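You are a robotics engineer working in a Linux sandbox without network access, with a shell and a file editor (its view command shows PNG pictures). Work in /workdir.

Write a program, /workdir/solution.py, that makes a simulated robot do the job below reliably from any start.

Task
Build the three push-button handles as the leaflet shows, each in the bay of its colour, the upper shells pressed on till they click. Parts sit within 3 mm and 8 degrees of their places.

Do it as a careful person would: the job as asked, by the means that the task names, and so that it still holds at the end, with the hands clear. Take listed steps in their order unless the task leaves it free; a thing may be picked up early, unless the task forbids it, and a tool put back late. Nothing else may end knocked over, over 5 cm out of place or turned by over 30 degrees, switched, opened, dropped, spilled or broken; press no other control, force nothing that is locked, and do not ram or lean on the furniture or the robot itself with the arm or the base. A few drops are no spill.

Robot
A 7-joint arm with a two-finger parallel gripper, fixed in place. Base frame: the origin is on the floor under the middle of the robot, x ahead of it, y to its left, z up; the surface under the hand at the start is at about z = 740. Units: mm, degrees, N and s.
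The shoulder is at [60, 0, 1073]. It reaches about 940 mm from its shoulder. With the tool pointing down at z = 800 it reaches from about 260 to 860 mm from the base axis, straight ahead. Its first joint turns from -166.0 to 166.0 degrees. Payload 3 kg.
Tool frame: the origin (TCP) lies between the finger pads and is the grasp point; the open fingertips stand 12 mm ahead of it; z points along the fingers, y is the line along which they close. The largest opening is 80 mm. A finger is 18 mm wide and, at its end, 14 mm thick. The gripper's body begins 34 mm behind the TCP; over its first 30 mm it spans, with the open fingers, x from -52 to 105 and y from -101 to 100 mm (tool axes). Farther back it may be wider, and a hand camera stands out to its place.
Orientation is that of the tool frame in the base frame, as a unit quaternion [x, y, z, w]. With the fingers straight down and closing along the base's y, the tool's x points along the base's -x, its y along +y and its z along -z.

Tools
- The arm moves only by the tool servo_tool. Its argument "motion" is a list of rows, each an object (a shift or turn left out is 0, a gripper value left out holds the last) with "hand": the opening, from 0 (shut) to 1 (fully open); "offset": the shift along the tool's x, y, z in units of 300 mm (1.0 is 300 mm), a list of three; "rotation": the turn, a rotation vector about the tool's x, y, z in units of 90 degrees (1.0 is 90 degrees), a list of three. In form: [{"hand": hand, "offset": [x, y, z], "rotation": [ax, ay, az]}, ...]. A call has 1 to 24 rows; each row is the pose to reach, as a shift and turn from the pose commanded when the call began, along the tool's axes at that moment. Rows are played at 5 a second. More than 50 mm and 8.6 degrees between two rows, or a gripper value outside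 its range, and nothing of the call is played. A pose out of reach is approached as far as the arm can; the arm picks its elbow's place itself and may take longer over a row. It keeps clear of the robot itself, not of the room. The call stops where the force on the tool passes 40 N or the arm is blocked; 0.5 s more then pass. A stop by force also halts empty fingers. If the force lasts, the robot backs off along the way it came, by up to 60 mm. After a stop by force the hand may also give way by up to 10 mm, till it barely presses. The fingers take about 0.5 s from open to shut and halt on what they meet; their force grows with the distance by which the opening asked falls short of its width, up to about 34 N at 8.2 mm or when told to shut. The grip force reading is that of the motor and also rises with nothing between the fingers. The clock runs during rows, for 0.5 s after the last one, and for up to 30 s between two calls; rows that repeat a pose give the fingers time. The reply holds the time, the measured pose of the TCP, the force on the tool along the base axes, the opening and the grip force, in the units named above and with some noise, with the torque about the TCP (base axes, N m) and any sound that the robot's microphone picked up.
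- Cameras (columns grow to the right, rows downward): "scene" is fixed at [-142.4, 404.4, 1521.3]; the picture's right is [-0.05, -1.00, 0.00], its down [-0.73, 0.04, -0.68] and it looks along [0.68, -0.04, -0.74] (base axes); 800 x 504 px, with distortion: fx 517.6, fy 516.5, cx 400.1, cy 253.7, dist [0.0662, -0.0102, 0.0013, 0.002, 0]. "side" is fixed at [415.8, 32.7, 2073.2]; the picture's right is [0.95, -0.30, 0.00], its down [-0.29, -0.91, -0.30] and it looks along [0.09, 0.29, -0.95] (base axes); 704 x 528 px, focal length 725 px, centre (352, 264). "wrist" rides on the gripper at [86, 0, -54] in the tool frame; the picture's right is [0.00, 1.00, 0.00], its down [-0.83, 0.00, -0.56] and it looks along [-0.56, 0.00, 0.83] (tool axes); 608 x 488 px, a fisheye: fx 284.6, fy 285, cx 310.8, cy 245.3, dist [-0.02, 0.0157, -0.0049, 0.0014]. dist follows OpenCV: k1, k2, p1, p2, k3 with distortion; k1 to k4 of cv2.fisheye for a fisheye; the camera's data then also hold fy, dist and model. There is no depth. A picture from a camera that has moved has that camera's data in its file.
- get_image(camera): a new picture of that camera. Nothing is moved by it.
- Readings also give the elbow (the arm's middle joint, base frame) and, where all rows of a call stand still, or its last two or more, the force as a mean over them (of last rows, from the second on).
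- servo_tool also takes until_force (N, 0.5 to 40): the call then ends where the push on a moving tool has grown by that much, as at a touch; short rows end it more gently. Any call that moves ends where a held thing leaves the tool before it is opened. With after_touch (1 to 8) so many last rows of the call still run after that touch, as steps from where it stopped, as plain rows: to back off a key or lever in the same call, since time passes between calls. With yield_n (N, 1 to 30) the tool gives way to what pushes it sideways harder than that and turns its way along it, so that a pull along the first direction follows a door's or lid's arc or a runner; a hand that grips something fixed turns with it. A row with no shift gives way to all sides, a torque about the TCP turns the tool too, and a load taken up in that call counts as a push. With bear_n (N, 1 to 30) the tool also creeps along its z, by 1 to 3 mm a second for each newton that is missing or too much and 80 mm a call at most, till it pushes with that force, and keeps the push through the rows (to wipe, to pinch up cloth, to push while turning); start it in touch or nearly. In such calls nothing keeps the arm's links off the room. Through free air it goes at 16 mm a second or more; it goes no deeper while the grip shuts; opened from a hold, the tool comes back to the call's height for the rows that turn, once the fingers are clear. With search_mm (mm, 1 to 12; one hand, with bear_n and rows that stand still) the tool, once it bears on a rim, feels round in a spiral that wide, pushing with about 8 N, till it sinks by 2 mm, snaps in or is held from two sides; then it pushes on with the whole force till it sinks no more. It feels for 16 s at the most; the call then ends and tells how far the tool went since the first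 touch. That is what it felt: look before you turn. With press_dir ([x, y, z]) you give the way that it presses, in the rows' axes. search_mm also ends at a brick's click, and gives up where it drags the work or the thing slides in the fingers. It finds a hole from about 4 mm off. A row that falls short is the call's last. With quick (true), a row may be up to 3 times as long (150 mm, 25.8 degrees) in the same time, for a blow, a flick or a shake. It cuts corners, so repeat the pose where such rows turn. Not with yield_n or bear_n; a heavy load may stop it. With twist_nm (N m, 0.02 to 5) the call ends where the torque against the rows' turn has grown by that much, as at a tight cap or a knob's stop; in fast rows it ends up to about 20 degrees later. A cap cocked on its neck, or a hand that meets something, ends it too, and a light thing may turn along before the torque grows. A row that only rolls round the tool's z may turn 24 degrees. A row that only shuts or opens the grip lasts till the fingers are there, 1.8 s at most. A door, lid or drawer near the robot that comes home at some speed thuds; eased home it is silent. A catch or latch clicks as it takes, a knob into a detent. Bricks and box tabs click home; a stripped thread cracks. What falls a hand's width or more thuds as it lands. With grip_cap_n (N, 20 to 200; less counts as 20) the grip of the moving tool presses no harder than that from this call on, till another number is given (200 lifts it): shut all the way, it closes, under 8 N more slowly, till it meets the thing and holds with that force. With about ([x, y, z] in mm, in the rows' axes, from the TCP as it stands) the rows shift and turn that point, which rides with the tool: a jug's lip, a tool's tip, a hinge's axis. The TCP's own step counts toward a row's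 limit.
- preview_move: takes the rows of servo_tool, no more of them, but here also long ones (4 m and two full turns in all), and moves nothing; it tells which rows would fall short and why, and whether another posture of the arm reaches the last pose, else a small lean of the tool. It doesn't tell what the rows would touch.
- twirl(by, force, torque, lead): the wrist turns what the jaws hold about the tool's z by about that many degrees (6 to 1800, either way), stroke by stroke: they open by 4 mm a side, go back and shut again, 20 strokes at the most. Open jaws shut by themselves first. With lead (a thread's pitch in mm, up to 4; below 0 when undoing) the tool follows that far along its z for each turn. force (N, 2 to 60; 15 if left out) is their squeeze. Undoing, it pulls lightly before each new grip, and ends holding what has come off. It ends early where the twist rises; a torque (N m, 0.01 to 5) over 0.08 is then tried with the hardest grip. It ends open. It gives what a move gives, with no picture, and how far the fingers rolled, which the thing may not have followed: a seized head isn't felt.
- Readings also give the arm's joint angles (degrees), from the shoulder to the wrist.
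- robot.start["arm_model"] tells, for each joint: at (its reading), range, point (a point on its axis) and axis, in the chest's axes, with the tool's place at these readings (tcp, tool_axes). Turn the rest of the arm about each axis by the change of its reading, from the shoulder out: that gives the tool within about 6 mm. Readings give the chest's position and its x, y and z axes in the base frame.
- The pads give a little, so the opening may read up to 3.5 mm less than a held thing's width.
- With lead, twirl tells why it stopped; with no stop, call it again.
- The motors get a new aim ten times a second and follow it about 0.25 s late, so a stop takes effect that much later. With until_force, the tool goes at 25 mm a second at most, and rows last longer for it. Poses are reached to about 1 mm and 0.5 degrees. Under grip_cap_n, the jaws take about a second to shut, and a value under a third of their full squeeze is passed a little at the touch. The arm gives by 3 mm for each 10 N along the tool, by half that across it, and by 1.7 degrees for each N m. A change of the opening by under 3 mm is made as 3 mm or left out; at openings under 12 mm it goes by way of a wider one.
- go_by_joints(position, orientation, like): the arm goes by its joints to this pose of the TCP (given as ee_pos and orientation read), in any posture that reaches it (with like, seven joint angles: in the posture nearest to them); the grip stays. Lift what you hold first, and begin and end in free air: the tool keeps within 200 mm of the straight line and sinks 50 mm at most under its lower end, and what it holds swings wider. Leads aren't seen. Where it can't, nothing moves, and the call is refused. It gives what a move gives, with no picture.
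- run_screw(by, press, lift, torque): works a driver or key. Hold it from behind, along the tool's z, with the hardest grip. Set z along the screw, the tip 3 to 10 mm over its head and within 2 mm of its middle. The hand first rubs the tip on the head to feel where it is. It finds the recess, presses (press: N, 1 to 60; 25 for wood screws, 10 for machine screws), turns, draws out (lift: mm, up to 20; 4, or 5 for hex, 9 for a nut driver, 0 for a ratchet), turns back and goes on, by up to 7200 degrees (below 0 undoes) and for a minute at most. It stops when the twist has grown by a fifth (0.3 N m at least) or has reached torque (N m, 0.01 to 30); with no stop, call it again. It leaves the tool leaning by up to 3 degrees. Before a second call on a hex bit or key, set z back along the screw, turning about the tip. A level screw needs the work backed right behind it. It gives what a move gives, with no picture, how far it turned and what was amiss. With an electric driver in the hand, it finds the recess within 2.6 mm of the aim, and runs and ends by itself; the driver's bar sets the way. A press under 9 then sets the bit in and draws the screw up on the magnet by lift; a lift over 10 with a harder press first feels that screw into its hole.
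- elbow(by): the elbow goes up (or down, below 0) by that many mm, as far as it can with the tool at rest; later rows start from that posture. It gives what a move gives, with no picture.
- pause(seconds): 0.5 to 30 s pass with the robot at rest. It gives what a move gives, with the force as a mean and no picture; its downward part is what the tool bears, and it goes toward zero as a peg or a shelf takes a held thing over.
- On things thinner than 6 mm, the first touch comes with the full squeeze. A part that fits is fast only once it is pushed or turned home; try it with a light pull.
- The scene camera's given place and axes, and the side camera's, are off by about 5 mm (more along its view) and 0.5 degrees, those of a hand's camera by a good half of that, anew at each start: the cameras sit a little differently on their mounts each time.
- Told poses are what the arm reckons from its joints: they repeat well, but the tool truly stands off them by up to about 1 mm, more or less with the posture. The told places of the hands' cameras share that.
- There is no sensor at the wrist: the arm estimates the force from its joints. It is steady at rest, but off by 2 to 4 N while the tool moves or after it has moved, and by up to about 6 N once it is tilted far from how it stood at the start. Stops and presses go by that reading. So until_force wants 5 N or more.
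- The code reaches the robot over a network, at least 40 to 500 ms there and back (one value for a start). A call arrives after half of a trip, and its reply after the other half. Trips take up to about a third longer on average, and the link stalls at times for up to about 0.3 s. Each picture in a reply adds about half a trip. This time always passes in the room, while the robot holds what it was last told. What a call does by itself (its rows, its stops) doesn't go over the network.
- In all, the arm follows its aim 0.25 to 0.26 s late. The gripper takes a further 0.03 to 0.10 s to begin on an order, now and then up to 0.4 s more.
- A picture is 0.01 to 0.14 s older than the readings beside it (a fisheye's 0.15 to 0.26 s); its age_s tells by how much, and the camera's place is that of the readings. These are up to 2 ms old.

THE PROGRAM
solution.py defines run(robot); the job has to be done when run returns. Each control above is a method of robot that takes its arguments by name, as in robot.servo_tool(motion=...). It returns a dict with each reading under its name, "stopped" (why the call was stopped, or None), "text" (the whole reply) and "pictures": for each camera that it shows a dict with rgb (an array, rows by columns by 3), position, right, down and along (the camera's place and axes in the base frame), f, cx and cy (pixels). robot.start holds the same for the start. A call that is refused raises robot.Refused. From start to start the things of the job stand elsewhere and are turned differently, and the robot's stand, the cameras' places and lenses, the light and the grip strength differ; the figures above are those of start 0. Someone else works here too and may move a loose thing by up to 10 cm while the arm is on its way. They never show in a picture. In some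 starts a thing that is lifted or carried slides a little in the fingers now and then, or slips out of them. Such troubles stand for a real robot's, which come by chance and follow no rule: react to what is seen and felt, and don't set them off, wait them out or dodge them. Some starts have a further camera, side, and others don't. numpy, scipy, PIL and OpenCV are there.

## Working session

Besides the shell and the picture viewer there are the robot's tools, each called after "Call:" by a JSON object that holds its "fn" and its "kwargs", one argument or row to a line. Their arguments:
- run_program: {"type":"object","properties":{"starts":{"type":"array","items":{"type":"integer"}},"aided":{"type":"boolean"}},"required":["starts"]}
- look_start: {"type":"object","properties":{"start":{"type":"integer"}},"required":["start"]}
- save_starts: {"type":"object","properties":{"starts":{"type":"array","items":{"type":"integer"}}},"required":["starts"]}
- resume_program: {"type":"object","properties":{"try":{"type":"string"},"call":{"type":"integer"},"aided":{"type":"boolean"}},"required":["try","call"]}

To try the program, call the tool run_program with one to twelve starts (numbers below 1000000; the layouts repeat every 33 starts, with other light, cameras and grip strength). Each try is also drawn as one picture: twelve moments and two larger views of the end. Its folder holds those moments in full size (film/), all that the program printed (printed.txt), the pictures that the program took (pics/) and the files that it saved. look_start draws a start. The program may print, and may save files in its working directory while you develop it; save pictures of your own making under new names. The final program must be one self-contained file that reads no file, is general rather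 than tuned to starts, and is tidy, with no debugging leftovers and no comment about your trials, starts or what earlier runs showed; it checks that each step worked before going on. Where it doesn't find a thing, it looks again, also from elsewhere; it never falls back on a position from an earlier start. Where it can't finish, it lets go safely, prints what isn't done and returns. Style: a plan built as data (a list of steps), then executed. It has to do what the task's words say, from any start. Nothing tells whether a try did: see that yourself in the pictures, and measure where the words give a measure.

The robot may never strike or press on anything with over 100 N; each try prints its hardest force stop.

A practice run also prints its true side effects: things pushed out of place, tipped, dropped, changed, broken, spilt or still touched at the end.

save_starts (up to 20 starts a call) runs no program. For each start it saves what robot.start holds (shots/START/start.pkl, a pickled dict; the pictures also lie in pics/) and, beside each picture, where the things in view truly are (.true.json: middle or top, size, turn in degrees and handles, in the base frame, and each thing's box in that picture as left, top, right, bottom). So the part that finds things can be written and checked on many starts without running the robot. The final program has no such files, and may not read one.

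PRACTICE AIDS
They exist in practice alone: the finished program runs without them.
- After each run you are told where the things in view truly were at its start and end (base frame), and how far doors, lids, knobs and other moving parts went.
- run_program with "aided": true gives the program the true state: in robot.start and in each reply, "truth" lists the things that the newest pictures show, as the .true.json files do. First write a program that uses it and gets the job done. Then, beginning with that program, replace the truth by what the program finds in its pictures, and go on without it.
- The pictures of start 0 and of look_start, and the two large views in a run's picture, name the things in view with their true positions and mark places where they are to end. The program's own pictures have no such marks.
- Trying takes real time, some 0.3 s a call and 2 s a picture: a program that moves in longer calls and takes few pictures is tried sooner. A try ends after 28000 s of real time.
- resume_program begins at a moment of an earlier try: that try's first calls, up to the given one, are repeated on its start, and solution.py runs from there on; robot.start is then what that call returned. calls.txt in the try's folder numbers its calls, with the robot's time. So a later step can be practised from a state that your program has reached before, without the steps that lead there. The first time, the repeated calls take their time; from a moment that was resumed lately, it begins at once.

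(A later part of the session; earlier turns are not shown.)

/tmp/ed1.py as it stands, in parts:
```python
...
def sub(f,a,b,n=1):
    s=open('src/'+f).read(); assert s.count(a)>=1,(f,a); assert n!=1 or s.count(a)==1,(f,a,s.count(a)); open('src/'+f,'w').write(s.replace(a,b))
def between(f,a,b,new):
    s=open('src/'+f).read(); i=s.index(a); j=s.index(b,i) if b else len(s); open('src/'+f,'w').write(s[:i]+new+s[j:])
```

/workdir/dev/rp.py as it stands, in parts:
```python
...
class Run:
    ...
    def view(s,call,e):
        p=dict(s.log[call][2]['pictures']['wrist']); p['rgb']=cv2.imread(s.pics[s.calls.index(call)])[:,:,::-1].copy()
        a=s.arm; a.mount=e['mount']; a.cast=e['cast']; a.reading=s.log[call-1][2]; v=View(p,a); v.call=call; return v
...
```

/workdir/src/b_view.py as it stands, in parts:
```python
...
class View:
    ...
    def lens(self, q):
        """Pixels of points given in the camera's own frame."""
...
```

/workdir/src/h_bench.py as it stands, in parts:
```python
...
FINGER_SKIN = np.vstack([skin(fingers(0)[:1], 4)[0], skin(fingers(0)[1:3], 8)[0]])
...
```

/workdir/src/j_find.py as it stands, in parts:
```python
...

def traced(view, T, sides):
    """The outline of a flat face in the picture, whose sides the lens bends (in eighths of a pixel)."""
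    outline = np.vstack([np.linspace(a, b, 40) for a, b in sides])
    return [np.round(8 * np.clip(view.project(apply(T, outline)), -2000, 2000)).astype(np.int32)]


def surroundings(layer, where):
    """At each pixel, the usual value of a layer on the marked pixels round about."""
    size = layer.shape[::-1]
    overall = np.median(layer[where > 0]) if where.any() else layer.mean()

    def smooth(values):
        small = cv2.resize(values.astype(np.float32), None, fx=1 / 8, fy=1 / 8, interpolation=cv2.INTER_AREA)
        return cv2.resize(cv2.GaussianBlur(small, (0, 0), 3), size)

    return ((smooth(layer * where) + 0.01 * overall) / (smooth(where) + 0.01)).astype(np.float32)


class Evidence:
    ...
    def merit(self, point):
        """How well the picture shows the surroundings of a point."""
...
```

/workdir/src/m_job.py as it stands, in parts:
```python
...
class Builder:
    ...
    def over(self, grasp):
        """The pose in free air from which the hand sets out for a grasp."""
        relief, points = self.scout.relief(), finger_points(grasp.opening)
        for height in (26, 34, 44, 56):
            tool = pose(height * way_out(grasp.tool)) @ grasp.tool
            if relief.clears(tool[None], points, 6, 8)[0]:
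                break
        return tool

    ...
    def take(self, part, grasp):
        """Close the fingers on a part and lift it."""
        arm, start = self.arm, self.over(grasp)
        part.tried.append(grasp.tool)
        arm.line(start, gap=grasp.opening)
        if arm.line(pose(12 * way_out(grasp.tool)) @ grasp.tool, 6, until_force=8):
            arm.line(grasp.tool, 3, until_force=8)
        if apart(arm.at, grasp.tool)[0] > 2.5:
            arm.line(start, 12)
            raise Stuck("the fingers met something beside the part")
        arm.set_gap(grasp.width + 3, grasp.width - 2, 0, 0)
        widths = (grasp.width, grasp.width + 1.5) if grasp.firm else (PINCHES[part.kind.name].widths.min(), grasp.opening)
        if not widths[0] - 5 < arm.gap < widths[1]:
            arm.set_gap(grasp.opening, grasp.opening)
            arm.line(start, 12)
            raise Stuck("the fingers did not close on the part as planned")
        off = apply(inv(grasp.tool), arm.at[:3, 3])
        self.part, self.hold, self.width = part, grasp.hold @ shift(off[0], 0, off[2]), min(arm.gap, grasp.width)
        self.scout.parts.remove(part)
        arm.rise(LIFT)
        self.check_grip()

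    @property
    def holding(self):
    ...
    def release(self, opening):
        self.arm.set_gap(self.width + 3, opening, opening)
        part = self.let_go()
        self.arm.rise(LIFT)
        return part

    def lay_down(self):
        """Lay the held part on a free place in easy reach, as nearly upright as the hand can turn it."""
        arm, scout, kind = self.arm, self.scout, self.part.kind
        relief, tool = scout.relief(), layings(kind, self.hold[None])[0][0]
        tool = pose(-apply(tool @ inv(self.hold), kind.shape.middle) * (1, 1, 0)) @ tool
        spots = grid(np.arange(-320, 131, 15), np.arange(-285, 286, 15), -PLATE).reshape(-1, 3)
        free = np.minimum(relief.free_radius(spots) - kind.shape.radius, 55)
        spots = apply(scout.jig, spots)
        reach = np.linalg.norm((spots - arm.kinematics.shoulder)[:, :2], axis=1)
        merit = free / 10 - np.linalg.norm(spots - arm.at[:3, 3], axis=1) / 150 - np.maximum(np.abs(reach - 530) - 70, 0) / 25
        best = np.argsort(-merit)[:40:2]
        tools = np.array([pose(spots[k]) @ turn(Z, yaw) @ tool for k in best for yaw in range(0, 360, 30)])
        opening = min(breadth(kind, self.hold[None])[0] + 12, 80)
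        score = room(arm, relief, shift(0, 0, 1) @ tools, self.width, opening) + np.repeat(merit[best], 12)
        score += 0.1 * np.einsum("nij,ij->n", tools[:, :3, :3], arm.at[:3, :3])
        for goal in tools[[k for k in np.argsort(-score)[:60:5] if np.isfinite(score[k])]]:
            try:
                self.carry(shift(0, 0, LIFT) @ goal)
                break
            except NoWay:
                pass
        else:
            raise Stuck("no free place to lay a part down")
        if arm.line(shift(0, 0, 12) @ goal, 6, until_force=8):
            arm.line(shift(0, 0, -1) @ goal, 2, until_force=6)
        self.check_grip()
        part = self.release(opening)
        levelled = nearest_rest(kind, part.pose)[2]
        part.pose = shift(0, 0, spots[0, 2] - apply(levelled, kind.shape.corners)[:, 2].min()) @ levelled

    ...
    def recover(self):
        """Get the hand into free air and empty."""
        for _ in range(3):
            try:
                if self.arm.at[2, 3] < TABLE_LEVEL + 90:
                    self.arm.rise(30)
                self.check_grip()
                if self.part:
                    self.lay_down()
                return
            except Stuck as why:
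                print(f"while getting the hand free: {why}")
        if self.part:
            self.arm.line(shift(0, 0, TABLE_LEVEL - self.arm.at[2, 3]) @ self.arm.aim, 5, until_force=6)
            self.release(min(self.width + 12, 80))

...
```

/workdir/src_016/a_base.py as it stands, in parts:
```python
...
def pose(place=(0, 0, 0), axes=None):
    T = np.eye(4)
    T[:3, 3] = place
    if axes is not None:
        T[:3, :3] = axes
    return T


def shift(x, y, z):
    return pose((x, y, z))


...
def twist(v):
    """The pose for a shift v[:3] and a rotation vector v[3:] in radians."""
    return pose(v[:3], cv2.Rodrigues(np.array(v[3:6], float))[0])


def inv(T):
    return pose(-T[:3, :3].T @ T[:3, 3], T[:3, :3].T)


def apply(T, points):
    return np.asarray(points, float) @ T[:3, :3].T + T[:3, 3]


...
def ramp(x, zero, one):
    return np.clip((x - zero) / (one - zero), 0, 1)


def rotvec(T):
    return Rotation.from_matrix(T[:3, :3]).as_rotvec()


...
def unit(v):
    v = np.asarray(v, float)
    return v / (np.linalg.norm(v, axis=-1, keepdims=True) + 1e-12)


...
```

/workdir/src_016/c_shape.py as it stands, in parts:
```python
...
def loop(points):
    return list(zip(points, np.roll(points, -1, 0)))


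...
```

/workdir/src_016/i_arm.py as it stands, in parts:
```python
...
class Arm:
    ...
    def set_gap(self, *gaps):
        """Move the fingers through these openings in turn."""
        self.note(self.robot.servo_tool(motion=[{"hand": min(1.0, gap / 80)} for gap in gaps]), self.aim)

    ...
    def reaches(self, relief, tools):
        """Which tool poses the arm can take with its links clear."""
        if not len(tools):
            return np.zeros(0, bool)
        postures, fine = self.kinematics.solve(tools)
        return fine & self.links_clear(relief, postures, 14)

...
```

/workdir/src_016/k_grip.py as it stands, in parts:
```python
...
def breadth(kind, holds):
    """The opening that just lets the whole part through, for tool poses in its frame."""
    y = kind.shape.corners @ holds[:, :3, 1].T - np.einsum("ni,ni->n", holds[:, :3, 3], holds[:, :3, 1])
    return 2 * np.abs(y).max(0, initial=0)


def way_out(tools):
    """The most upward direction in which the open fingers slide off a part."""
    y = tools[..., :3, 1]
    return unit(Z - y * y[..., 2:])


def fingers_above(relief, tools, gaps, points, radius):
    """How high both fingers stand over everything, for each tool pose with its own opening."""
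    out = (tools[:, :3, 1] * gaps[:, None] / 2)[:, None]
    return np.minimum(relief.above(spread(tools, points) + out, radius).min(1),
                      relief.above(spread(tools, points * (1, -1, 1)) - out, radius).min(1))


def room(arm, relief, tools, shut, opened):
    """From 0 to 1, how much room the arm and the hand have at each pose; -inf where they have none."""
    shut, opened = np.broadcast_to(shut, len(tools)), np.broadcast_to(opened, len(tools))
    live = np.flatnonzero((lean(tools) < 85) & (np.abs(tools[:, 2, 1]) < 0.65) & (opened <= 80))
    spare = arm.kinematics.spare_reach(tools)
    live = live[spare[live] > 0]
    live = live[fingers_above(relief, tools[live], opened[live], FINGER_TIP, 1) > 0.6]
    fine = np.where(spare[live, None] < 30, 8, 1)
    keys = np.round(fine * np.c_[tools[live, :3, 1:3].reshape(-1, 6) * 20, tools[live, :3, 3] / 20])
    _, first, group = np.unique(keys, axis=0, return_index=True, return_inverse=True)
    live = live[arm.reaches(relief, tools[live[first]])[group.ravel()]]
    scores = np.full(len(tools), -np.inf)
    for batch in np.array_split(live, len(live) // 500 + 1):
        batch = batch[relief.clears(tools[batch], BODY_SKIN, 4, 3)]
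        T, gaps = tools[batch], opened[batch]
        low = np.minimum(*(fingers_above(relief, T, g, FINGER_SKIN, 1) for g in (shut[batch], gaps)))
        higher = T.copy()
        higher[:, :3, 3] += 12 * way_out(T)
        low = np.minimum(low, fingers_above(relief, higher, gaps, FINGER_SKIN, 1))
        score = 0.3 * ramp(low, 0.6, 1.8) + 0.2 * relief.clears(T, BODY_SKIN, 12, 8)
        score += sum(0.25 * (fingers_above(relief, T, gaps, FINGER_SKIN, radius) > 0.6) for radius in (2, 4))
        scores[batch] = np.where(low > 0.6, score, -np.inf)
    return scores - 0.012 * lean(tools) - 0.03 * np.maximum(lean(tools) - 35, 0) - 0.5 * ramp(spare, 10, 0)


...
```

```bash
cd /workdir; cat src/c_shape.py src/d_models.py src/d_parts.py
```

```text
# ---------------------------------------------------------------- shapes made of convex pieces


def box(xs, ys, zs):
    return np.array(list(itertools.product(xs, ys, zs)), float)


def ring(radius, z, x=0.0, n=24):
    a = np.arange(n) * 2 * np.pi / n
    return np.c_[x + radius * np.cos(a), radius * np.sin(a), np.full(n, float(z))]


def rounded(half_x, half_y, radius, z, n=6):
    """The outline of a rectangle with round corners."""
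    out = []
    for k, (sx, sy) in enumerate(((1, 1), (-1, 1), (-1, -1), (1, -1))):
        a = (k + np.linspace(0, 1, n)) * np.pi / 2
        out.append(np.c_[sx * (half_x - radius) + radius * np.cos(a),
                         sy * (half_y - radius) + radius * np.sin(a), np.full(n, float(z))])
    return np.vstack(out)


def loop(points):
    return list(zip(points, np.roll(points, -1, 0)))


def skin(pieces, step):
    """Points about a step apart on the faces of convex pieces, corners included, and their normals."""
    rows = []
    for hull in map(ConvexHull, pieces):
        found = []
        for corners, plane in zip(hull.points[hull.simplices], hull.equations):
            n = math.ceil(2 * np.linalg.norm(corners - np.roll(corners, 1, 0), axis=1).max() / step)
            mix = np.array([(i, j, n - i - j) for i in range(n + 1) for j in range(n + 1 - i)]) / n
            found.append(np.c_[mix @ corners, np.tile(plane[:3], (len(mix), 1))])
        found = np.vstack(found)
        off_middle = np.linalg.norm(found[:, :3] - hull.points.mean(0), axis=1)
        found = found[np.argsort(-off_middle, kind="stable")]
        cells = np.round((found[:, :3] - hull.points.mean(0)) / step)
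        rows.append(found[np.unique(cells, axis=0, return_index=True)[1]])
    return np.hsplit(np.vstack(rows), 2)


class Solid:
    """A union of convex pieces, each given by its corner points."""

    def __init__(self, pieces):
        self.hulls = [ConvexHull(p) for p in pieces]
        self.pieces = [h.points[h.vertices] for h in self.hulls]
        self.corners = np.vstack(self.pieces)
        planes = [h.equations[np.unique(h.equations.round(4), axis=0, return_index=True)[1]] for h in self.hulls]
        self.planes = np.vstack(planes)
        self.first = np.cumsum([0] + [len(p) for p in planes[:-1]])
        self.low, self.high = self.corners.min(0), self.corners.max(0)
        self.middle = (self.low + self.high) / 2
        self.radius = np.linalg.norm(self.corners - self.middle, axis=1).max()

    def placed(self, T):
        return [apply(T, piece) for piece in self.pieces]

    def depths(self, points):
        """For each point and piece, about how far outside the piece it lies."""
        return np.maximum.reduceat(points @ self.planes[:, :3].T + self.planes[:, 3], self.first, axis=1)

    def distance(self, points):
        return self.depths(points).min(1)

    def hides(self, points, eye, grow=-0.08):
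        """Whether the solid lies between each point and the eye."""
        start = points @ self.planes[:, :3].T + self.planes[:, 3] - grow
        slope = (eye - points) @ self.planes[:, :3].T
        slope[np.abs(slope) < 1e-9] = 1e-9
        t = -start / slope
        enter = np.maximum.reduceat(np.where(slope < 0, t, 0), self.first, axis=1)
        leave = np.minimum.reduceat(np.where(slope > 0, t, 1), self.first, axis=1)
        return (np.maximum(enter, 0) < np.minimum(leave, 1)).any(1)


class Shape(Solid):
    """A solid with points along its edges and along lines drawn on it.

    lines: (segments, the direction they show from); brinks: (from, to, normal, normal) of edges that show
    only against what lies behind them; skip: tells which edge points to leave out;
    screens: simpler pieces that stand for the solid in hiding things.
    """

    def __init__(self, pieces, lines=(), brinks=(), step=1.5, skip=None, screens=None):
        super().__init__(pieces)
        self.screen = Solid(screens) if screens else self
        edges = [(a, b, n, n, -1) for segments, n in lines for a, b in segments] + [(*edge, -2) for edge in brinks]
        for owner, h in enumerate(self.hulls):
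            for i, corner in itertools.product(range(len(h.simplices)), range(3)):
                j = h.neighbors[i, corner]
                if j > i and h.equations[i, :3] @ h.equations[j, :3] < 0.9999:
                    a, b = h.points[np.delete(h.simplices[i], corner)]
                    edges.append((a, b, h.equations[i, :3], h.equations[j, :3], owner))
        rows = []
        for number, (a, b, n1, n2, owner) in enumerate(edges):
            a, b = np.asarray(a, float), np.asarray(b, float)
            length = np.linalg.norm(b - a)
            n = max(1, round(length / step))
            rows += [np.r_[a + (b - a) * (k + 0.5) / n, (b - a) / length, n1, n2, length / n, owner, number]
                     for k in range(n)]
        rows = np.array(rows)
        buried = self.depths(rows[:, :3]) < 0.02
        buried[np.arange(len(rows)), np.maximum(rows[:, 13], 0).astype(int)] = False
        drop = buried.any(1) | (skip(rows[:, :3]) if skip else False)
        rows = rows[(rows[:, 13] < 0) | ~drop]
        self.points, self.along, self.left, self.right = (rows[:, i:i + 3] for i in (0, 3, 6, 9))
        self.length, self.edge = rows[:, 12], rows[:, 14].astype(int)
        self.sharp = np.sum(self.left * self.right, 1) < 0.6
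        self.sharp[rows[:, 13] < 0] = rows[rows[:, 13] < 0, 13] == -1

    def seen(self, eye):
        """The edge points that show from there, and which of them lie on the outline."""
        sight = unit(eye - self.points)
        a, b = np.einsum("ij,ij->i", sight, self.left), np.einsum("ij,ij->i", sight, self.right)
        outline = a * b < 0
        index = np.flatnonzero(outline | (self.sharp & (np.minimum(a, b) > 0.15)))
        index = index[~self.screen.hides(self.points[index], eye)]
        return index, outline[index]

# ---------------------------------------------------------------- the kit
# Each part's frame is that of the finished handle: x away from the colour label, z up.

COLOURS = ("red", "yellow", "teal")
BAY_Y = {"red": 62.0, "yellow": 0.0, "teal": -62.0}
TABLE_LEVEL, PLATE = 740.0, 8.0


def rectangle(xs, ys, z):
    return loop(np.array([(xs[0], ys[0], z), (xs[1], ys[0], z), (xs[1], ys[1], z), (xs[0], ys[1], z)], float))


def shell_body(height):
    """A shell's outside with its round back at z = 0."""
    insets = [(7.7 - 7.7 * math.sin(a), 9 - 9 * math.cos(a)) for a in np.radians((0, 25, 47, 68, 90))]
    return np.vstack([rounded(39 - d, 17 - d, 11 - d, z) for d, z in insets + [(0, height)]])


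def shell_walls(z0, z1):
    return ([box((-32, 32), (14.2 * s, 16.8 * s), (z0, z1)) for s in (1, -1)]
            + [box((36.2, 38.8), (-11, 11), (z0, z1))]
            + [box((-38.8, -36.2), (6.5 * s, 11 * s), (z0, z1)) for s in (1, -1)])


def inner_rim(z):
    return [(a, b) for a, b in loop(rounded(36, 14, 8, z)) if a[0] + b[0] > -71.9]


def in_notch(points):
    return (points[:, 0] < -38) & (np.abs(points[:, 1]) < 6.3)


def lower_shell():
    ribs = [((x + d, 7.2 * s, 12), (x + d, 13.5 * s, 12)) for x in (-28.5, -8.5) for d in (-1.1, 1.1) for s in (1, -1)]
    ribs += [((x + d, -6, 9.2), (x + d, 6, 9.2)) for x in (-29, -9, -37.5) for d in (-1.5, 1.5)]
    ribs += [((-38.9, 6.3 * s, 15), (-36, 6.3 * s, 15)) for s in (1, -1)]
    pocket = [((23.5, -11, 11.6), (23.5, 11, 11.6)), ((21.4, -8, 12.4), (21.4, 8, 12.4))]
    for s in (1, -1):
        pocket += [((4, y * s, z), (20, y * s, z)) for y, z in ((9.4, 12.4), (11.5, 11.5))]
        pocket += [((x, 4.5 * s, z), (x, 11 * s, z)) for x, z in ((0.5, 11.5), (2.6, 12.2))]
    eye = np.vstack([ring(4.5, z, 41.5, 12) for z in (6, 10)])
    return Shape([shell_body(15), eye], [(inner_rim(15) + ribs + pocket, Z)], step=2,
                 skip=lambda p: in_notch(p) & (p[:, 2] > 9),
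                 screens=shell_walls(8, 14.9) + [shell_body(9) * (0.99, 0.98, 0.97) + (0, 0, 0.1)])


def upper_shell():
    body = shell_body(15) * (1, 1, -1) + (0, 0, 15)
    lip = np.vstack([rounded(35, 13.5, 8, z, 3) for z in (-3, 1)])
    notch = [((-39, -6.3, 6.3), (-39, 6.3, 6.3))] + [((-39, 6.3 * s, 0), (-39, 6.3 * s, 6.3)) for s in (1, -1)]
    hole = [(a, b, n, unit(((12, 0, 0) - (a + b) / 2) * (1, 1, 0)))
            for z, n in ((15.1, Z), (12.2, -Z)) for a, b in loop(ring(7.25, z, 12))]
    return Shape([body, lip], [(notch, -X), (inner_rim(0), -Z)], hole, step=2, screens=[box((-34, 34), (-13, 13), (1, 8))],
                 skip=lambda p: (in_notch(p) & (p[:, 2] < 6)) | (p[:, 2] < -0.1))


def socket():
    return Shape([box((-18, 18), (-6, 6), (-6, 6)), box((-14, -11), (-9, 9), (-9, 9))])


def catch():
    mouth = rectangle((-4.2, 4.2), (-4.2, 4.2), 19)
    foot = rectangle((-3.2, 3.2), (-3.2, 3.2), 0)
    return Shape([box((-8, 8), (-8, 8), (0, 19)), box((-13.4, -7), (-2.8, 2.8), (0, 11.7))], [(mouth, Z), (foot, -Z)])


def button():
    return Shape([np.vstack([ring(r, z) for r, z in rings]) for rings in (
        ((2, 0), (2.8, 1), (2.8, 9)), ((9.5, 8), (9.5, 10.5)), ((7, 9), (7, 18.5), (5.5, 20)))])


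def jig(walls=True):
    pieces, labels = [box((-62, 62), (-100, 100), (-PLATE, 0))], []
    wall = ((0, 0), (0, 8), (1.2, 10.2), (4, 10.2), (4, 0))
    for y in BAY_Y.values():
        labels += rectangle((-58.5, -46.5), (y - 16, y + 16), 0.3)
        pieces.append([(-39.5 - d, y + w, z) for d, z in wall for w in (-18, 18)])
        for s in (1, -1):
            pieces += [[(e * x, y + s * (17.5 + d), z) for d, z in wall for x in (17.7, 42.5)] for e in (1, -1)]
            pieces.append([(39.5 + d, y + s * w, z) for d, z in wall for w in (6, 18)])
    return Shape(pieces if walls else pieces[:1], [(labels, Z)], step=2.5, skip=lambda p: p[:, 2] < -1)


def board(half_width, fittings=()):
    return Shape([box((-110, 110), (-half_width, half_width), (0, 9))] + list(fittings), step=4, skip=lambda p: p[:, 2] < 1)


CUPS = [np.vstack([ring(7, z, -70, 12) for z in (8, 19)]) + (0, y, 0) for y in (-52, 0, 52)]
BOARDS = (board(85), board(80, CUPS + [box((56, 79), (-70, 70), (8, 19))]))
JIG, BARE_JIG = jig(), jig(walls=False)
LEAFLET = Shape([apply(shift(0, 0, 5) @ turn(Y, 30), box((0, 1), (-210, 210), (0, 297)))], step=6)
TIP = 12.3  # how far the finger tips stand ahead of the TCP


def tent(half_width):
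    """The room that a leaflet takes with its stand: the corners of its two ends, seen from the middle of its foot."""
    return np.array([[(-5, y, 0), (152, y, 272), (215, y, 0)] for y in (-half_width, half_width)], float)


def fingers(gap, tip=TIP):
    """The convex pieces of both fingers in the tool frame."""
    h = gap / 2
    pieces = [box((-9, 9), (h, h + 14), (-6.5, tip)),
              np.vstack([box((-9, 9), (h + 7, h + 14), (-6.5,)), box((-10, 10), (h + 12, h + 26), (-23,))]),
              box((-10, 10), (h + 12, h + 26), (-34, -23))]
    return pieces + [p * (1, -1, 1) for p in pieces]

# ---------------------------------------------------------------- what is known of each kind of part


class Kind:
    """A kind of part.

    seat: its place in the bay; rests: the ways it can lie, upright first;
    coats: its colours in the order of painting, as (name, convex patch, the direction it shows from or None);
    seems: how much higher than it is its bevels and its shadow make it look on a top.
    """

    def __init__(self, name, shape, seat, rests, coats, seems=0.0):
        self.name, self.shape, self.seat, self.coats, self.seems = name, shape, shift(*seat), coats, seems
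        self.is_shell, self.is_round = name in ("lower", "upper"), name == "button"
        self.rests = [shift(0, 0, -apply(R, shape.corners)[:, 2].min()) @ R for R in rests]
        step = 3.5 if self.is_shell else 2.0
        points, normals = skin(shape.pieces, step)
        outside = shape.distance(points + 0.3 * normals) > 0
        self.skin, self.normals, self.patch = points[outside], normals[outside], step ** 2
        self.paint = np.full(len(self.skin), coats[0][0], object)
        for paint, patch, _ in coats:
            self.paint[((self.skin > patch.min(0) - 0.1) & (self.skin < patch.max(0) + 0.1)).all(1)] = paint


def kinds():
    flat = np.eye(4)
    shell_rests = [flat, turn(X, 180), turn(X, 90), turn(X, -90)]
    lower, metal, white, black, upper = lower_shell(), socket(), catch(), button(), upper_shell()
    body, nose = white.pieces
    return [
        Kind("lower", lower, (0, 0, 0), shell_rests, [("own", p, None) for p in lower.pieces]),
        Kind("socket", metal, (-21, 0, 15), [turn(Y, 5.9), turn(Y, 90), turn(Y, -90)],
             [("metal", p, None) for p in metal.pieces], -1.4),
        Kind("catch", white, (12, 0, 3), [flat, turn(X, 90), turn(X, -90), turn(Y, 90), turn(X, 180)],
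             [("brass", nose, None), ("white", body, None), ("brass", np.minimum(nose, (-8.3, 9, 19)), -X)], 0.8),
        Kind("button", black, (12, 0, 14), [flat, turn(Y, 47), turn(Y, 107), turn(Y, 180)],
             [("dark", p, None) for p in black.pieces]),
        Kind("upper", upper, (0, 0, 15), shell_rests,
             [("own", p, None) for p in upper.pieces] + [("hole", ring(7, 15, 12), Z)])]


KINDS = {kind.name: kind for kind in kinds()}
SHELLS = [KINDS["lower"], KINDS["upper"]]
INNARDS = [KINDS["socket"], KINDS["catch"], KINDS["button"]]


class Part:
    """One part on the bench; bay is set once it has been put in; tried: the tool poses at which it has been gripped."""

    def __init__(self, kind, colour, T):
        self.kind, self.colour, self.pose, self.bay, self.tried = kind, colour, T, None, []

    @property
    def middle(self):
        return apply(self.pose, self.kind.shape.middle)

    @property
    def pieces(self):
        return self.kind.shape.placed(self.pose)
```

```bash
cd /workdir; cat src/e_fit.py src/f_colour.py src/g_kin.py; cat dev/trace.py dev/rp.py
```

```text
# ---------------------------------------------------------------- fitting shapes to the edges in pictures


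SWELL = 0.2  # by how much bevels and glare may make a thing look thicker or thinner


class Match:
    """The edges of a shape at pose T, each paired with the likeliest edge of the picture."""

    def __init__(self, view, shape, T, reach, blockers=()):
        index, outline = shape.seen(apply(inv(T), view.eye))
        points = apply(T, shape.points[index])
        pixels = view.project(points)
        keep = view.shows(pixels)
        for other, where in blockers:
            back = inv(where)
            keep &= ~other.hides(apply(back, points), apply(back, view.eye), 0.3)
        self.index, self.outline, self.points, pixels = index[keep], outline[keep], points[keep], pixels[keep]
        slopes = (view.project(self.points[:, None] + 0.1 * np.eye(3)) - pixels[:, None]) / 0.1
        tangent = np.einsum("ni,nij->nj", shape.along[self.index] @ T[:3, :3].T, slopes)
        self.length = np.linalg.norm(tangent, axis=1) * shape.length[self.index]
        n = unit(tangent[:, ::-1] * (1, -1))
        self.slope = np.einsum("nij,nj->ni", slopes, n)
        self.outward = np.sum(self.slope * (unit(shape.left + shape.right)[self.index] @ T[:3, :3].T), 1)
        steps = np.arange(-math.ceil(reach) - 1, math.ceil(reach) + 2)
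        tensor = view.sample(pixels[:, None] + steps[:, None] * n[:, None], view.tensor)
        across = np.einsum("nsk,nk->ns", tensor, np.c_[n[:, 0] ** 2, 2 * n[:, 0] * n[:, 1], n[:, 1] ** 2])
        straight = (across / (tensor[..., 0] + tensor[..., 2] + 1e-7))[:, 1:-1]
        g = np.sqrt(np.maximum(across, 0))
        before, here, after = g[:, :-2], g[:, 1:-1], g[:, 2:]
        offset = steps[1:-1] + np.clip((after - before) / (2 * (2 * here - before - after) + 1e-7), -0.5, 0.5)
        quality = ((here >= before) & (here > after)) * straight ** 2 * here ** 2 / (here ** 2 + 0.018 ** 2)
        best = (quality * here ** 0.35 * np.exp(-(offset / reach) ** 2)).argmax(1)
        rows = np.arange(len(best))
        self.offset, self.quality = offset[rows, best], quality[rows, best]
        self.weight = self.length * self.quality / (1 + (self.offset / (0.4 * reach)) ** 2) ** 1.5
        self.hit = self.quality * np.exp(-0.5 * (self.offset / 0.8) ** 2)

    def rows(self, T):
        """How the offsets change when the shape shifts along and turns about the axes of T."""
        return np.c_[self.slope @ T[:3, :3], np.cross(self.points - T[:3, 3], self.slope) @ T[:3, :3]]


def adjust(views, shape, T, reaches, mm=30.0, degrees=30.0, blockers=(), slack=0.5):
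    """The pose near T at which a shape's edges lie on those of the pictures, and the pose that each picture sees.

    mm, degrees: how far it may be from T, along and about the base axes; slack: how far a camera's place may be off.
    """
    count, middle = len(views), shape.middle
    spreads = np.r_[np.broadcast_to(mm, 3), np.radians(np.broadcast_to(degrees, 3)), [slack] * 3 * count, SWELL]
    prior, centre, start, x = np.diag(spreads ** -2.0), apply(T, middle), T, np.zeros(len(spreads))
    seen = [T] * count
    for reach in reaches:
        H, b = prior.copy(), -prior @ x
        for k, view in enumerate(views):
            m = Match(view, shape, seen[k], reach, blockers)
            J = np.zeros((len(m.offset), len(x)))
            J[:, :6], J[:, 6 + 3 * k:9 + 3 * k], J[:, -1] = m.rows(pose(apply(T, middle))), m.slope, m.outward
            weight = m.weight / max(1.0, reach / 2) ** 2
            H, b = H + J.T @ (J * weight[:, None]), b + J.T @ (weight * (m.offset - x[-1] * m.outward))
        x = x + np.linalg.solve(H, b)
        T = about(centre, twist(x[:6])) @ start
        seen = [pose(offset) @ T for offset in x[6:-1].reshape(-1, 3)]
    return T, seen


def agreement(views, shape, T, blockers=()):
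    """The share of the shape's visible edges that the pictures show there."""
    matches = [Match(view, shape, T, 2, blockers) for view in views]
    return sum(m.hit @ m.length for m in matches) / (sum(m.length.sum() for m in matches) + 20)


def calibrate(views, T):
    """How the camera sits on its mount, and the jig's pose, from pictures taken with the hand turned.

    Each picture is allowed a small error of its own, as the arm stands a little off its told pose.
    """
    mount, own = np.eye(4), np.zeros((len(views), 6))
    prior = np.diag([1e-1] * 3 + [1e4] * 3 + [1e-3] * 6)
    loose = np.diag(np.repeat([0.4, math.radians(0.1)], 3) ** -2)
    for reach in (16, 16, 14, 12, 10, 8, 6, 6, 5, 4, 3, 2.5, 2, 2, 2):
        H, b, kept = prior.copy(), np.zeros(12), []
        for view, error in zip(views, own):
            view.pose = view.told @ mount @ twist(error)
            m = Match(view, JIG if reach < 3 else BARE_JIG, T, reach)
            J, weight = np.c_[-m.rows(view.pose), m.rows(T)], m.weight / min(9, max(1, reach / 2) ** 2)
            Hk, bk = J.T @ (J * weight[:, None]), J.T @ (weight * m.offset)
            give, pull = np.linalg.inv(Hk[:6, :6] + loose), bk[:6] - loose @ error
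            H, b = H + Hk - Hk[:, :6] @ give @ Hk[:6], b + bk - Hk[:, :6] @ give @ pull
            kept.append((give, pull, Hk[:6]))
        step = np.linalg.solve(H, b)
        own += [give @ (pull - tie @ step) for give, pull, tie in kept]
        mount, T = mount @ twist(step[:6]), T @ twist(step[6:])
    for view, error in zip(views, own):
        view.pose = view.told @ mount @ twist(error)
    return mount, T


# ---------------------------------------------------------------- colours, and finding the jig by them

WARM = np.array([0.6, -0.8], np.float32)


def colour_shares(tint):
    """How much each pixel looks like each of the colours on the bench."""
    a, b = tint[..., 0], tint[..., 1]
    warmth = tint @ WARM
    red, teal = ramp(a + 0.8 * b, 0.2, 0.45), ramp(-a, 0.2, 0.45)
    yellow = ramp(-b - 0.6 * np.maximum(a, 0), 0.42, 0.62)
    plain = ramp(warmth, 0.25, 0.1)
    return {"red": red, "teal": teal, "yellow": yellow, "grey": plain * (1 - teal) * (1 - red),
            "wood": np.clip(1 - red - teal - yellow - plain, 0, 1)}


def spot_jig(view, level, warmth):
    """The likeliest rough pose of the grey plate with its three labels, and a score from 0 to 1.

    warmth: the colour cast supposed for the camera.
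    """
    cell = 4.0
    places = grid(np.arange(-400, 1050, cell), np.arange(-1000, 1000, cell), level + PLATE)
    pixels = view.project(places)
    shown = view.shows(pixels) & ((places - view.eye) @ view.pose[:3, 2] > 0)
    tint = view.tint(pixels) - warmth * WARM
    shares = {k: np.where(shown, s, 0.25).astype(np.float32) for k, s in colour_shares(tint).items()}
    around = [a + (b - a) * u for a, b in rectangle((-72, 72), (-110, 110), 0) for u in np.arange(0, 1, 0.1)]
    pattern = [("grey", grid(np.arange(-36, 57, 8), np.arange(-92, 93, 12)), 0.375), ("wood", np.array(around), 0.25)]
    pattern += [(c, grid([-52.5], BAY_Y[c] + np.arange(-12, 13, 4)), 0.125) for c in COLOURS]
    labelled = cv2.dilate(shares["red"] + shares["teal"], np.ones((51, 51))) > 0.5
    likely = labelled & (cv2.blur(shares["grey"], (25, 25)) > 0.45)
    likely[:35] = likely[-35:] = likely[:, :35] = likely[:, -35:] = False
    cells = np.flatnonzero(likely)
    best = (0.0, None)
    for yaw in range(0, 360, 4) if len(cells) else ():
        score = 0
        for colour, points, weight in pattern:
            steps = np.round(apply(turn(Z, yaw), points.reshape(-1, 3)) / cell).astype(int) @ (shown.shape[1], 1, 0)
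            score = score + weight * shares[colour].ravel()[cells[:, None] + steps].mean(1)
        if score.max() > best[0]:
            best = (score.max(), pose(places.reshape(-1, 3)[cells[score.argmax()]]) @ turn(Z, yaw))
    return best


def spot_jig_in(view):
    return max((spot_jig(view, TABLE_LEVEL, warmth) for warmth in (0.06, 0.18)), key=lambda found: found[0])

# ---------------------------------------------------------------- the arm's joints


class Kinematics:
    """The arm's links for any joint angles, and joint angles with the elbow up for any tool pose."""

    def __init__(self, start):
        model = start["arm_model"]
        chest = pose(start["chest position"], np.array(start["chest axes"], float).T)
        self.at = np.radians(model["at"])
        self.range = np.radians(model["range"])
        self.axes = unit(np.array(model["axis"]) @ chest[:3, :3].T)
        self.points = apply(chest, model["point"])
        self.tool = tool_pose(start)
        self.cross = np.cross(np.eye(3)[None], self.axes[:, None])
        self.shoulder, elbow, wrist = self.points[[0, 3, 5]]
        self.stretched = np.linalg.norm(elbow - self.shoulder) + np.linalg.norm(wrist - elbow)
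        self.wrist = apply(inv(self.tool), wrist)

    def spare_reach(self, tools):
        """By how much the arm could stretch farther than it has to for each tool pose."""
        x, y, z = np.einsum("nij,ni->jn", tools[:, :3, :3], self.shoulder - tools[:, :3, 3])
        return self.stretched - np.hypot(np.hypot(x, y) - np.hypot(*self.wrist[:2]), z - self.wrist[2])

    def chain(self, q):
        """For postures q (n x 7, radians): the joints' points and axes, and the tool's poses."""
        angle = (q - self.at)[..., None, None]
        turns = np.eye(3) + np.sin(angle) * self.cross + (1 - np.cos(angle)) * (self.cross @ self.cross)
        R, t = np.tile(np.eye(3), (len(q), 1, 1)), np.zeros((len(q), 3))
        points, axes = np.empty((len(q), 7, 3)), np.empty((len(q), 7, 3))
        for j in range(7):
            points[:, j], axes[:, j] = R @ self.points[j] + t, R @ self.axes[j]
            R = R @ turns[:, j]
            t = points[:, j] - R @ self.points[j]
        T = np.tile(np.eye(4), (len(q), 1, 1))
        T[:, :3, :3], T[:, :3, 3] = R @ self.tool[:3, :3], R @ self.tool[:3, 3] + t
        return points, axes, T

    def solve(self, goals):
        """Postures for tool poses, and whether each one reaches its pose."""
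        goals = np.asarray(goals).reshape(-1, 4, 4)
        out = goals[:, :3, 3] - 200 * goals[:, :3, 2] - self.shoulder
        q = np.tile(np.radians([0.0, 30, 0, 100, 0, 50, 0]), (len(goals), 1))
        q[:, 0] = np.arctan2(out[:, 1], out[:, 0])
        rest = self.chain(q)[2][:, :3, :3].transpose(0, 2, 1) @ goals[:, :3, :3]
        roll = np.arctan2(rest[:, 1, 0] - rest[:, 0, 1], rest[:, 0, 0] + rest[:, 1, 1])
        middle = self.range[6].mean()
        q[:, 6] = (roll - middle + np.pi) % (2 * np.pi) - np.pi + middle
        low, high = self.range[:, 0] + 0.06, self.range[:, 1] - 0.06
        low[3], low[5] = math.radians(31), low[5] + 0.1
        free = [0, 1, 3, 4, 5, 6]
        for step in range(21):
            points, axes, T = self.chain(q)
            error = np.c_[goals[:, :3, 3] - T[:, :3, 3],
                          200 * Rotation.from_matrix(goals[:, :3, :3] @ T[:, :3, :3].transpose(0, 2, 1)).as_rotvec()]
            if step == 20 or np.abs(error).max() < 0.02:
                break
            J = np.concatenate([np.cross(axes, T[:, None, :3, 3] - points), 200 * axes], 2)[:, free]
            move = np.linalg.solve(J @ J.transpose(0, 2, 1) + 30 * np.eye(6), J @ error[..., None])[..., 0]
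            q[:, free] += move / np.maximum(1, np.abs(move).max(1, keepdims=True) / 0.5)
            q = np.clip(q, low, high)
        return q, np.abs(error).max(1) < 0.5


# ---- development tracing
import pickle, time as _time, traceback
_LOG=[]; _f=open('trace.txt','w'); _N=[0]; _ROBOT=[None]
np.set_printoptions(precision=2,suppress=True,linewidth=200)
def _say(*a): print('[%d]'%_N[0],*a,file=_f,flush=True)
def _p(T,J=None):
    if J is not None: T=inv(J)@T
    return '%s yaw %.1f tilt %.1f'%(T[:3,3],heading(T[:3,0]),np.degrees(np.arccos(np.clip(T[2,2],-1,1))))
class _Spy:
    def __init__(s,r): s.r=r; s.start=r.start; s.Refused=r.Refused
    def __getattr__(s,name):
        def call(**k):
            try: out=getattr(s.r,name)(**k)
            except s.Refused as e:
                _say('REFUSED',name,e); _LOG.append((name,k,str(e))); raise
            _N[0]+=1
            lite={q:v for q,v in out.items() if q!='pictures'}
            if out.get('pictures'):
                lite['pictures']={c:{q:v for q,v in p.items() if q!='rgb'} for c,p in out['pictures'].items()}
                for c,p in out['pictures'].items(): p['call']=_N[0]
            _LOG.append((name,k,lite))
            odd=[l[:60] for l in out.get('text','').split('\n') if l and l.split(':')[0] not in ('time_s','ee_pos','orientation','wrist_force','mean force','moment','finger_gap','gripper_force','joint angles','elbow','chest position','chest axes','stopped','stops so far') and not l.startswith(('joints allow','stopped','truth','hardest'))]
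            if name!='get_image' and (out.get('stopped') or odd): _say('   ',name,'stop:',str(out.get('stopped')).split(';')[0].replace('the force on the tool changed by as much as was asked','touch')[:70],odd,'z %.1f'%(out['ee_pos'][2]-(_B[0].scout.jig[2,3] if _B[0].scout.jig is not None else 0)),'F',out['wrist_force'],'gap',out['finger_gap'])
            return out
        return call
_vi=View.__init__
def _view_init(s,picture,*a,**k): _vi(s,picture,*a,**k); s.call=picture.get('call',0)
View.__init__=_view_init
_EV=[]
def _wrap(owner,name,show,before=None):
    old=owner[name] if isinstance(owner,dict) else getattr(owner,name)
    def new(*a,**k):
        t=_time.process_time(); pre=before(*a,**k) if before else None
        out=old(*a,**k); text=show(out,pre,*a,**k)
        if text is not None: _say(name,text,'(%.1fs)'%(_time.process_time()-t))
        return out
    if isinstance(owner,dict): owner[name]=new
    else: setattr(owner,name,new)
_B=[None]
def _state():
    sc=_B[0].scout
    return dict(leaflet=sc.leaflet,jig=sc.jig,mount=_B[0].arm.mount,cast=_B[0].arm.cast,boards=[(BOARDS.index(b),T) for b,T in sc.boards],parts=[(p.kind.name,p.colour,p.pose,p.bay) for p in sc.parts])
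def _ev(kind,**k): _EV.append(dict(_state(),event=kind,call=_N[0],**k))
def _s_ident(o,pre,kinds,colour,evidence,point,levels,radius,seeds=(),*a,**k):
    _ev('identify',kinds=[q.name for q in kinds],colour=colour,views=[e.view.call for e in evidence],point=point,levels=levels,radius=radius,seeds=seeds,found=(o.kind.name,o.pose))
    return '%s %s %s mid %s r %.0f e %.2f/%.2f p %.2f b %.0f %s views %s'%('CLEAR' if o.clear else 'fair' if o.fair else 'POOR',colour,o.kind.name,apply(o.pose,o.kind.shape.middle).round(1),o.rating,o.edges,o.latest,o.paint,o.brass,_p(o.pose).split(']')[1],[e.view.call for e in evidence])
_wrap(globals(),'identify',_s_ident)
def _s_grasp(g,pre,arm,relief,part,seat):
    _ev('grasp',part=(part.kind.name,part.colour,part.pose),seat=seat,at=arm.at)
    return None if 0 else 'NONE' if g is None else '%s direct %s firm %s w %.0f open %.0f lean %.0f roll %.0f yaw %.0f tip %s'%(part.kind.name,g.direct,g.firm,g.width,g.opening,lean(g.tool),np.degrees(np.arcsin(g.tool[2,1])),heading(g.tool[:3,0]),apply(g.hold,(0,0,TIP)))
_wrap(globals(),'choose_grasp',_s_grasp)
_wrap(Scout,'register',lambda o,pre,s,v,held=():'%s yaw %.2f'%(apply(inv(s.jig)@o@s.jig,(0,0,0)),heading(o[:3,0])) if held else None)
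_wrap(Builder,'sink',lambda o,pre,s,goal,stages:'%s %s off %s calls %d'%(s.part.kind.name,o,s.scout.jig[:3,:3].T@(s.arm.at-goal)[:3,3],_N[0]-pre),lambda *a:_N[0])
def _s_measure(o,pre,s,part,views,*a,**k):
    bay=part.bay; o=max(o,key=lambda f:f[1])
    _ev('measure',part=(part.kind.name,part.colour,pre),bay=bay,views=[v.call for v in views],found=o)
    return '%s %s off %s agree %s'%(part.kind.name,bay,_p(o[0],s.jig@shift(0,BAY_Y[bay],0)@part.kind.seat),np.array(o[1:]))
_wrap(Scout,'measure',_s_measure,lambda s,part,*a,**k:part.pose)
def _s_hold(o,pre,s,view,*a,**k):
    _ev('hold',part=s.part.kind.name,before=pre,after=s.hold,views=[view.call])
    D=inv(s.hold)@pre
    return '%s %s moved %s rot %s agree %.2f gap %.1f'%(s.part.kind.name,o,apply(inv(s.hold),s.part.kind.shape.middle)-apply(inv(pre),s.part.kind.shape.middle),np.degrees(rotvec(D)),agreement([view.within(view.tool)],s.part.kind.shape,inv(s.hold)),s.arm.gap)
_wrap(Builder,'see_hold',_s_hold,lambda s,*a,**k:s.hold)
_wrap(Builder,'drag',lambda o,pre,s,part,tool,move:'%s lean %.0f by %s went %s'%(part.kind.name,lean(tool),move,part.middle-pre),lambda s,part,*a:part.middle)
_wrap(Builder,'take',lambda o,pre,s,part,g:'gap %.1f'%s.arm.gap)
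_wrap(Builder,'let_go',lambda o,pre,s:'%s at %s F %s'%(o.kind.name,_p(o.pose,s.scout.jig),s.arm.reading['wrist_force']))
_wrap(Scout,'lose',lambda o,pre,s,part,point:'%s at %s'%(part.kind.name,point))
_wrap(Scout,'feel_height',lambda o,pre,s:'%.2f'%(s.jig[2,3]-pre),lambda s:s.jig[2,3])
_wrap(Scout,'find_jig',lambda o,pre,s:_p(s.jig))
_wrap(Scout,'search',lambda o,pre,s,*a,**k:'known %d missing %s'%(len(s.parts),[(c,q.name) for c in COLOURS+(None,) for q in s.missing(c)]))
_bi=Builder.__init__
def _binit(s,r): _bi(s,r); _B[0]=s
Builder.__init__=_binit
def _step(name,action):
    def go(*a):
        _say('=====',name,'t=%.0f'%_B[0].arm.reading['time_s'])
        try: return action(*a)
        except Stuck as e:
            _say('STUCK',e); _N.append(1)
            if len(_N)>16: raise RuntimeError('too many')
            raise
    return go
PLAN=[(n,_step(n,a),g) for n,a,g in PLAN]
_run=run
def run(robot):
    try: _run(_Spy(robot))
    except Exception: _say(traceback.format_exc()); raise
    finally:
        _say('end t=%.0f cpu %.0f'%(_B[0].arm.reading['time_s'],_time.process_time()))
        pickle.dump(({k:v for k,v in robot.start.items() if k!='pictures'},_LOG,_EV),open('trace.pkl','wb'))
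from lib import *
class Run:
    def __init__(s,name):
        s.dir=sorted(glob.glob(f'/workdir/runs/{name}'))[-1] if '_' in str(name) else sorted(glob.glob(f'/workdir/runs/*_start{name}'))[-1]
        s.start,log,s.ev=pickle.load(open(s.dir+'/trace.pkl','rb')); s.log=[None]+[l for l in log if not isinstance(l[2],str)]
        s.pics=sorted(glob.glob(s.dir+'/pics/*_wrist.png'),key=lambda f:int(f.split('/')[-1].split('_')[0]))[1:]
        s.calls=[i for i,l in enumerate(s.log) if l and l[0]=='get_image' and l[1]['camera']=='wrist']
        s.start['pictures']={'wrist':loadpic(s.dir+'/pics/000_wrist.png')}
        class R: start=s.start
        s.arm=Arm(R)
        s.number=int(s.dir.split('start')[1])
    def view(s,call,e):
        p=dict(s.log[call][2]['pictures']['wrist']); p['rgb']=cv2.imread(s.pics[s.calls.index(call)])[:,:,::-1].copy()
        a=s.arm; a.mount=e['mount']; a.cast=e['cast']; a.reading=s.log[call-1][2]; v=View(p,a); v.call=call; return v
    def events(s,kind,call=None): return [e for e in s.ev if e['event']==kind and (call is None or e['call']==call)]
    def scout(s,e):
        class R: start=s.start
        arm=Arm(R); arm.mount=e['mount']; arm.cast=e['cast']; arm.reading=[l[2] for l in s.log[1:e['call']+1] if 'ee_pos' in l[2]][-1]
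        sc=Scout(arm); sc.boards=[(BOARDS[k],T) for k,T in e['boards']]; sc.leaflet=e.get('leaflet',e['jig']@shift(197,0,-8)); sc.set_jig(e['jig'])
        for k,c,T,b in e['parts']:
            p=Part(KINDS[k],c,T); p.bay=b; sc.parts.append(p)
        return sc
def nearest(sc,name,T): return min((p for p in sc.parts if p.kind.name==name),key=lambda p:np.linalg.norm(p.pose[:3,3]-T[:3,3]))
```

```bash
cd /workdir; cp -r src src_017b; cat > /tmp/e1.py <<'EOF'
exec(open('/tmp/ed1.py').read())
between('j_find.py','def traced(','def surroundings(','''def traced(view, T, sides):
    """The outline in the picture (in eighths of a pixel) of as much of a flat face as lies ahead of the camera."""
    corners = []
    for a, b in apply(inv(view.pose) @ T, sides):
        if a[2] > 1:
            corners.append(a)
        if (a[2] > 1) != (b[2] > 1):
            corners.append(a + (b - a) * (1 - a[2]) / (b[2] - a[2]))
    if not corners:
        return []
    outline = np.vstack([np.linspace(a, b, 40) for a, b in loop(corners)])
    return [np.round(8 * view.lens(outline)).astype(np.int32)]


''')
sub('k_grip.py','''    live = live[arm.reaches(relief, tools[live[first]])[group.ravel()]]
''','''    samples = tools[live[first]]
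    live = live[(arm.reaches(relief, samples) & arm.reaches(relief, backed_out(samples, 26)))[group.ravel()]]
''')
sub('k_grip.py','''        higher = T.copy()
        higher[:, :3, 3] += 12 * way_out(T)
        low = np.minimum(low, fingers_above(relief, higher, gaps, FINGER_SKIN, 1))
''','''        low = np.minimum(low, fingers_above(relief, backed_out(T, 12), gaps, FINGER_SKIN, 1))
''')
between('k_grip.py','def way_out(','def fingers_above(','''def backed_out(tools, distance):
    """Tool poses moved in the most upward direction in which the open fingers slide off a part."""
    y, moved = tools[..., :3, 1], tools.copy()
    moved[..., :3, 3] += distance * unit(Z - y * y[..., 2:])
    return moved


''')
sub('m_job.py','tool = pose(height * way_out(grasp.tool)) @ grasp.tool','tool = backed_out(grasp.tool, height)')
sub('m_job.py','pose(12 * way_out(grasp.tool)) @ grasp.tool','backed_out(grasp.tool, 12)')
sub('m_job.py','''        self.part, self.hold, self.width = part, grasp.hold @ shift(off[0], 0, off[2]), min(arm.gap, grasp.width)
''','''        self.part, self.hold, self.width = part, grasp.hold @ shift(off[0], 0, off[2]), min(arm.gap, grasp.width)
        if not grasp.firm and arm.gap > grasp.width + 4:
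            askew = ramp(arm.gap, grasp.width, max(grasp.opening - 6, grasp.width + 4))
            change = inv(self.hold) @ inv(part.pose) @ arm.at
            self.hold = self.hold @ twist(askew * np.r_[change[:3, 3], rotvec(change)])
''')
sub('m_job.py','''        self.arm.set_gap(self.width + 3, opening, opening)
''','''        opening = max(opening, self.arm.gap + 6)
        self.arm.set_gap(self.arm.gap + 3, opening, opening)
''')
sub('m_job.py','''        opening = min(breadth(kind, self.hold[None])[0] + 12, 80)
        score = room(arm, relief, shift(0, 0, 1) @ tools, self.width, opening) + np.repeat(merit[best], 12)
''','''        opening = min(max(breadth(kind, self.hold[None])[0], arm.gap) + 12, 80)
        score = room(arm, relief, shift(0, 0, 1) @ tools, arm.gap, opening) + np.repeat(merit[best], 12)
''')
sub('m_job.py','self.release(min(self.width + 12, 80))','self.release(self.arm.gap + 12)')
EOF
python3 /tmp/e1.py; grep -n "way_out" -r src dev/*.py | head; cat dev/lib.py | head -40; cat dev/t49.py; cat dev/t41.py
```

```text
dev/t49.py:6:    o=b.over(g); print('h',apart(o,g.tool),'body',rel.above(apply(g.tool,BODY_SKIN),4).min(),rel.above(apply(o,BODY_SKIN),4).min(),arm.reaches(rel,o[None]), way_out(g.tool))
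import glob,pickle,json,sys,time
sys.path.insert(0,'/workdir/dev')
for _f in sorted(glob.glob('/workdir/src/*.py')):
    exec(compile(open(_f).read(),_f,'exec'))
np.set_printoptions(precision=2,suppress=True,linewidth=170)
def loadpic(path):
    p=json.load(open(path.replace('.png','.json'))); p['rgb']=cv2.imread(path)[:,:,::-1].copy(); return p
def overlay(v,items,centre=None,half=80,k=4,flip=True,dots=True):
    c=v.project(centre if centre is not None else apply(items[0][1],items[0][0].middle))
    M=np.array([[k,0,k*(half-c[0])],[0,k,k*(half-c[1])]],float)
    if flip: M=np.array([[-k,0,k*(half+c[0])],[0,-k,k*(half+c[1])]],float)
    n=int(2*half*k)
    im=cv2.warpAffine(v.image[:,:,::-1],M,(n,n),flags=cv2.INTER_CUBIC)
    if dots:
      for (sh,T),col in zip(items,itertools.cycle([(0,255,0),(255,0,255),(255,255,0)])):
        i,o=sh.seen(apply(inv(T),v.eye)); uv=v.project(apply(T,sh.points[i]))@M[:,:2].T+M[:,2]
        for q in uv:
            if np.abs(q).max()<1e4: cv2.circle(im,(int(q[0]*8),int(q[1]*8)),7,col,-1,cv2.LINE_AA,3)
    return im
def sheet(ims,cols,path='/workdir/v/a.png'):
    ims=list(ims)
    while len(ims)%cols: ims.append(np.zeros_like(ims[0]))
    cv2.imwrite(path,np.vstack([np.hstack(ims[i:i+cols]) for i in range(0,len(ims),cols)]))
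from rp import *
r=Run('017_start26')
for c in (99,116):
    e=r.events('grasp',c)[0]; sc=r.scout(e); part=nearest(sc,'socket',e['part'][2]); arm=sc.arm
    g=choose_grasp(arm,sc.relief(part),part,None); b=Builder.__new__(Builder); b.arm,b.scout=arm,sc; rel=sc.relief()
    o=b.over(g); print('h',apart(o,g.tool),'body',rel.above(apply(g.tool,BODY_SKIN),4).min(),rel.above(apply(o,BODY_SKIN),4).min(),arm.reaches(rel,o[None]), way_out(g.tool))
    print('from',rel.above(apply(arm.at,BODY_SKIN),4).min())
e=r.events('identify',228)[0]; sc=r.scout(e); v=r.view(228,e); E=Evidence(v,sc,[]); print(apply(inv(sc.leaflet),v.eye))
sheet([v.image[:,:,::-1],v.image[:,:,::-1]*E.open[...,None]],2)
r=Run('016_start25'); e=r.events('grasp',173)[0]; sc=r.scout(e); part=nearest(sc,'lower',e['part'][2]); arm=sc.arm
g=choose_grasp(arm,sc.relief(part),part,e['seat']); sc.parts.remove(part); rel=sc.relief(); arm.reading=r.log[178][2]; arm.aim=arm.at
goal=shift(0,0,25)@e['seat']@g.hold; pts=np.vstack([finger_points(33)[::3],BODY_SKIN])
print('goal',arm.reaches(rel,goal[None]),rel.above(apply(goal,BODY_SKIN),4).min(),rel.above(apply(arm.at,BODY_SKIN),4).min())
for detour, rise in ((False, 0), (False, 25), (False, 60), (True, 0), (False, 120), (True, 25), (True, 70)):
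    ro=arm.route(rel,goal,rise,detour); print(detour,rise,ro and (np.degrees(ro[1][[0,-1]]).round().tolist(),arm.way_is_free(rel,ro[1],pts)))
from rp import *
for n,calls in (('014_start3',(265,274,288,367)),('014_start25',(149,158,177,352,-1))):
    r=Run(n)
    for c in calls:
        e=r.events('grasp',c)[0] if c>0 else [e for e in r.events('grasp') if e['part'][0]=='lower'][-1]
        sc=r.scout(e); part=nearest(sc,e['part'][0],e['part'][2]); t=time.time(); g=choose_grasp(sc.arm,sc.relief(part),part,e['seat']); K=sc.arm.kinematics
        print(e['call'],part.kind.name,'r %.0f'%np.linalg.norm((part.middle-K.shoulder)[:2]),'%.1fs'%(time.time()-t),g and 'direct %s firm %s w %.0f open %.0f lean %.0f spare %.0f tip %s'%(g.direct,g.firm,g.width,g.opening,lean(g.tool),K.spare_reach(g.tool[None])[0],apply(g.hold,(0,0,TIP))))
        t=time.time(); w=choose_drag(sc.arm,sc.relief(part),part); print('    drag',w and (round(lean(w[0])),w[1]),round(time.time()-t,1))
```

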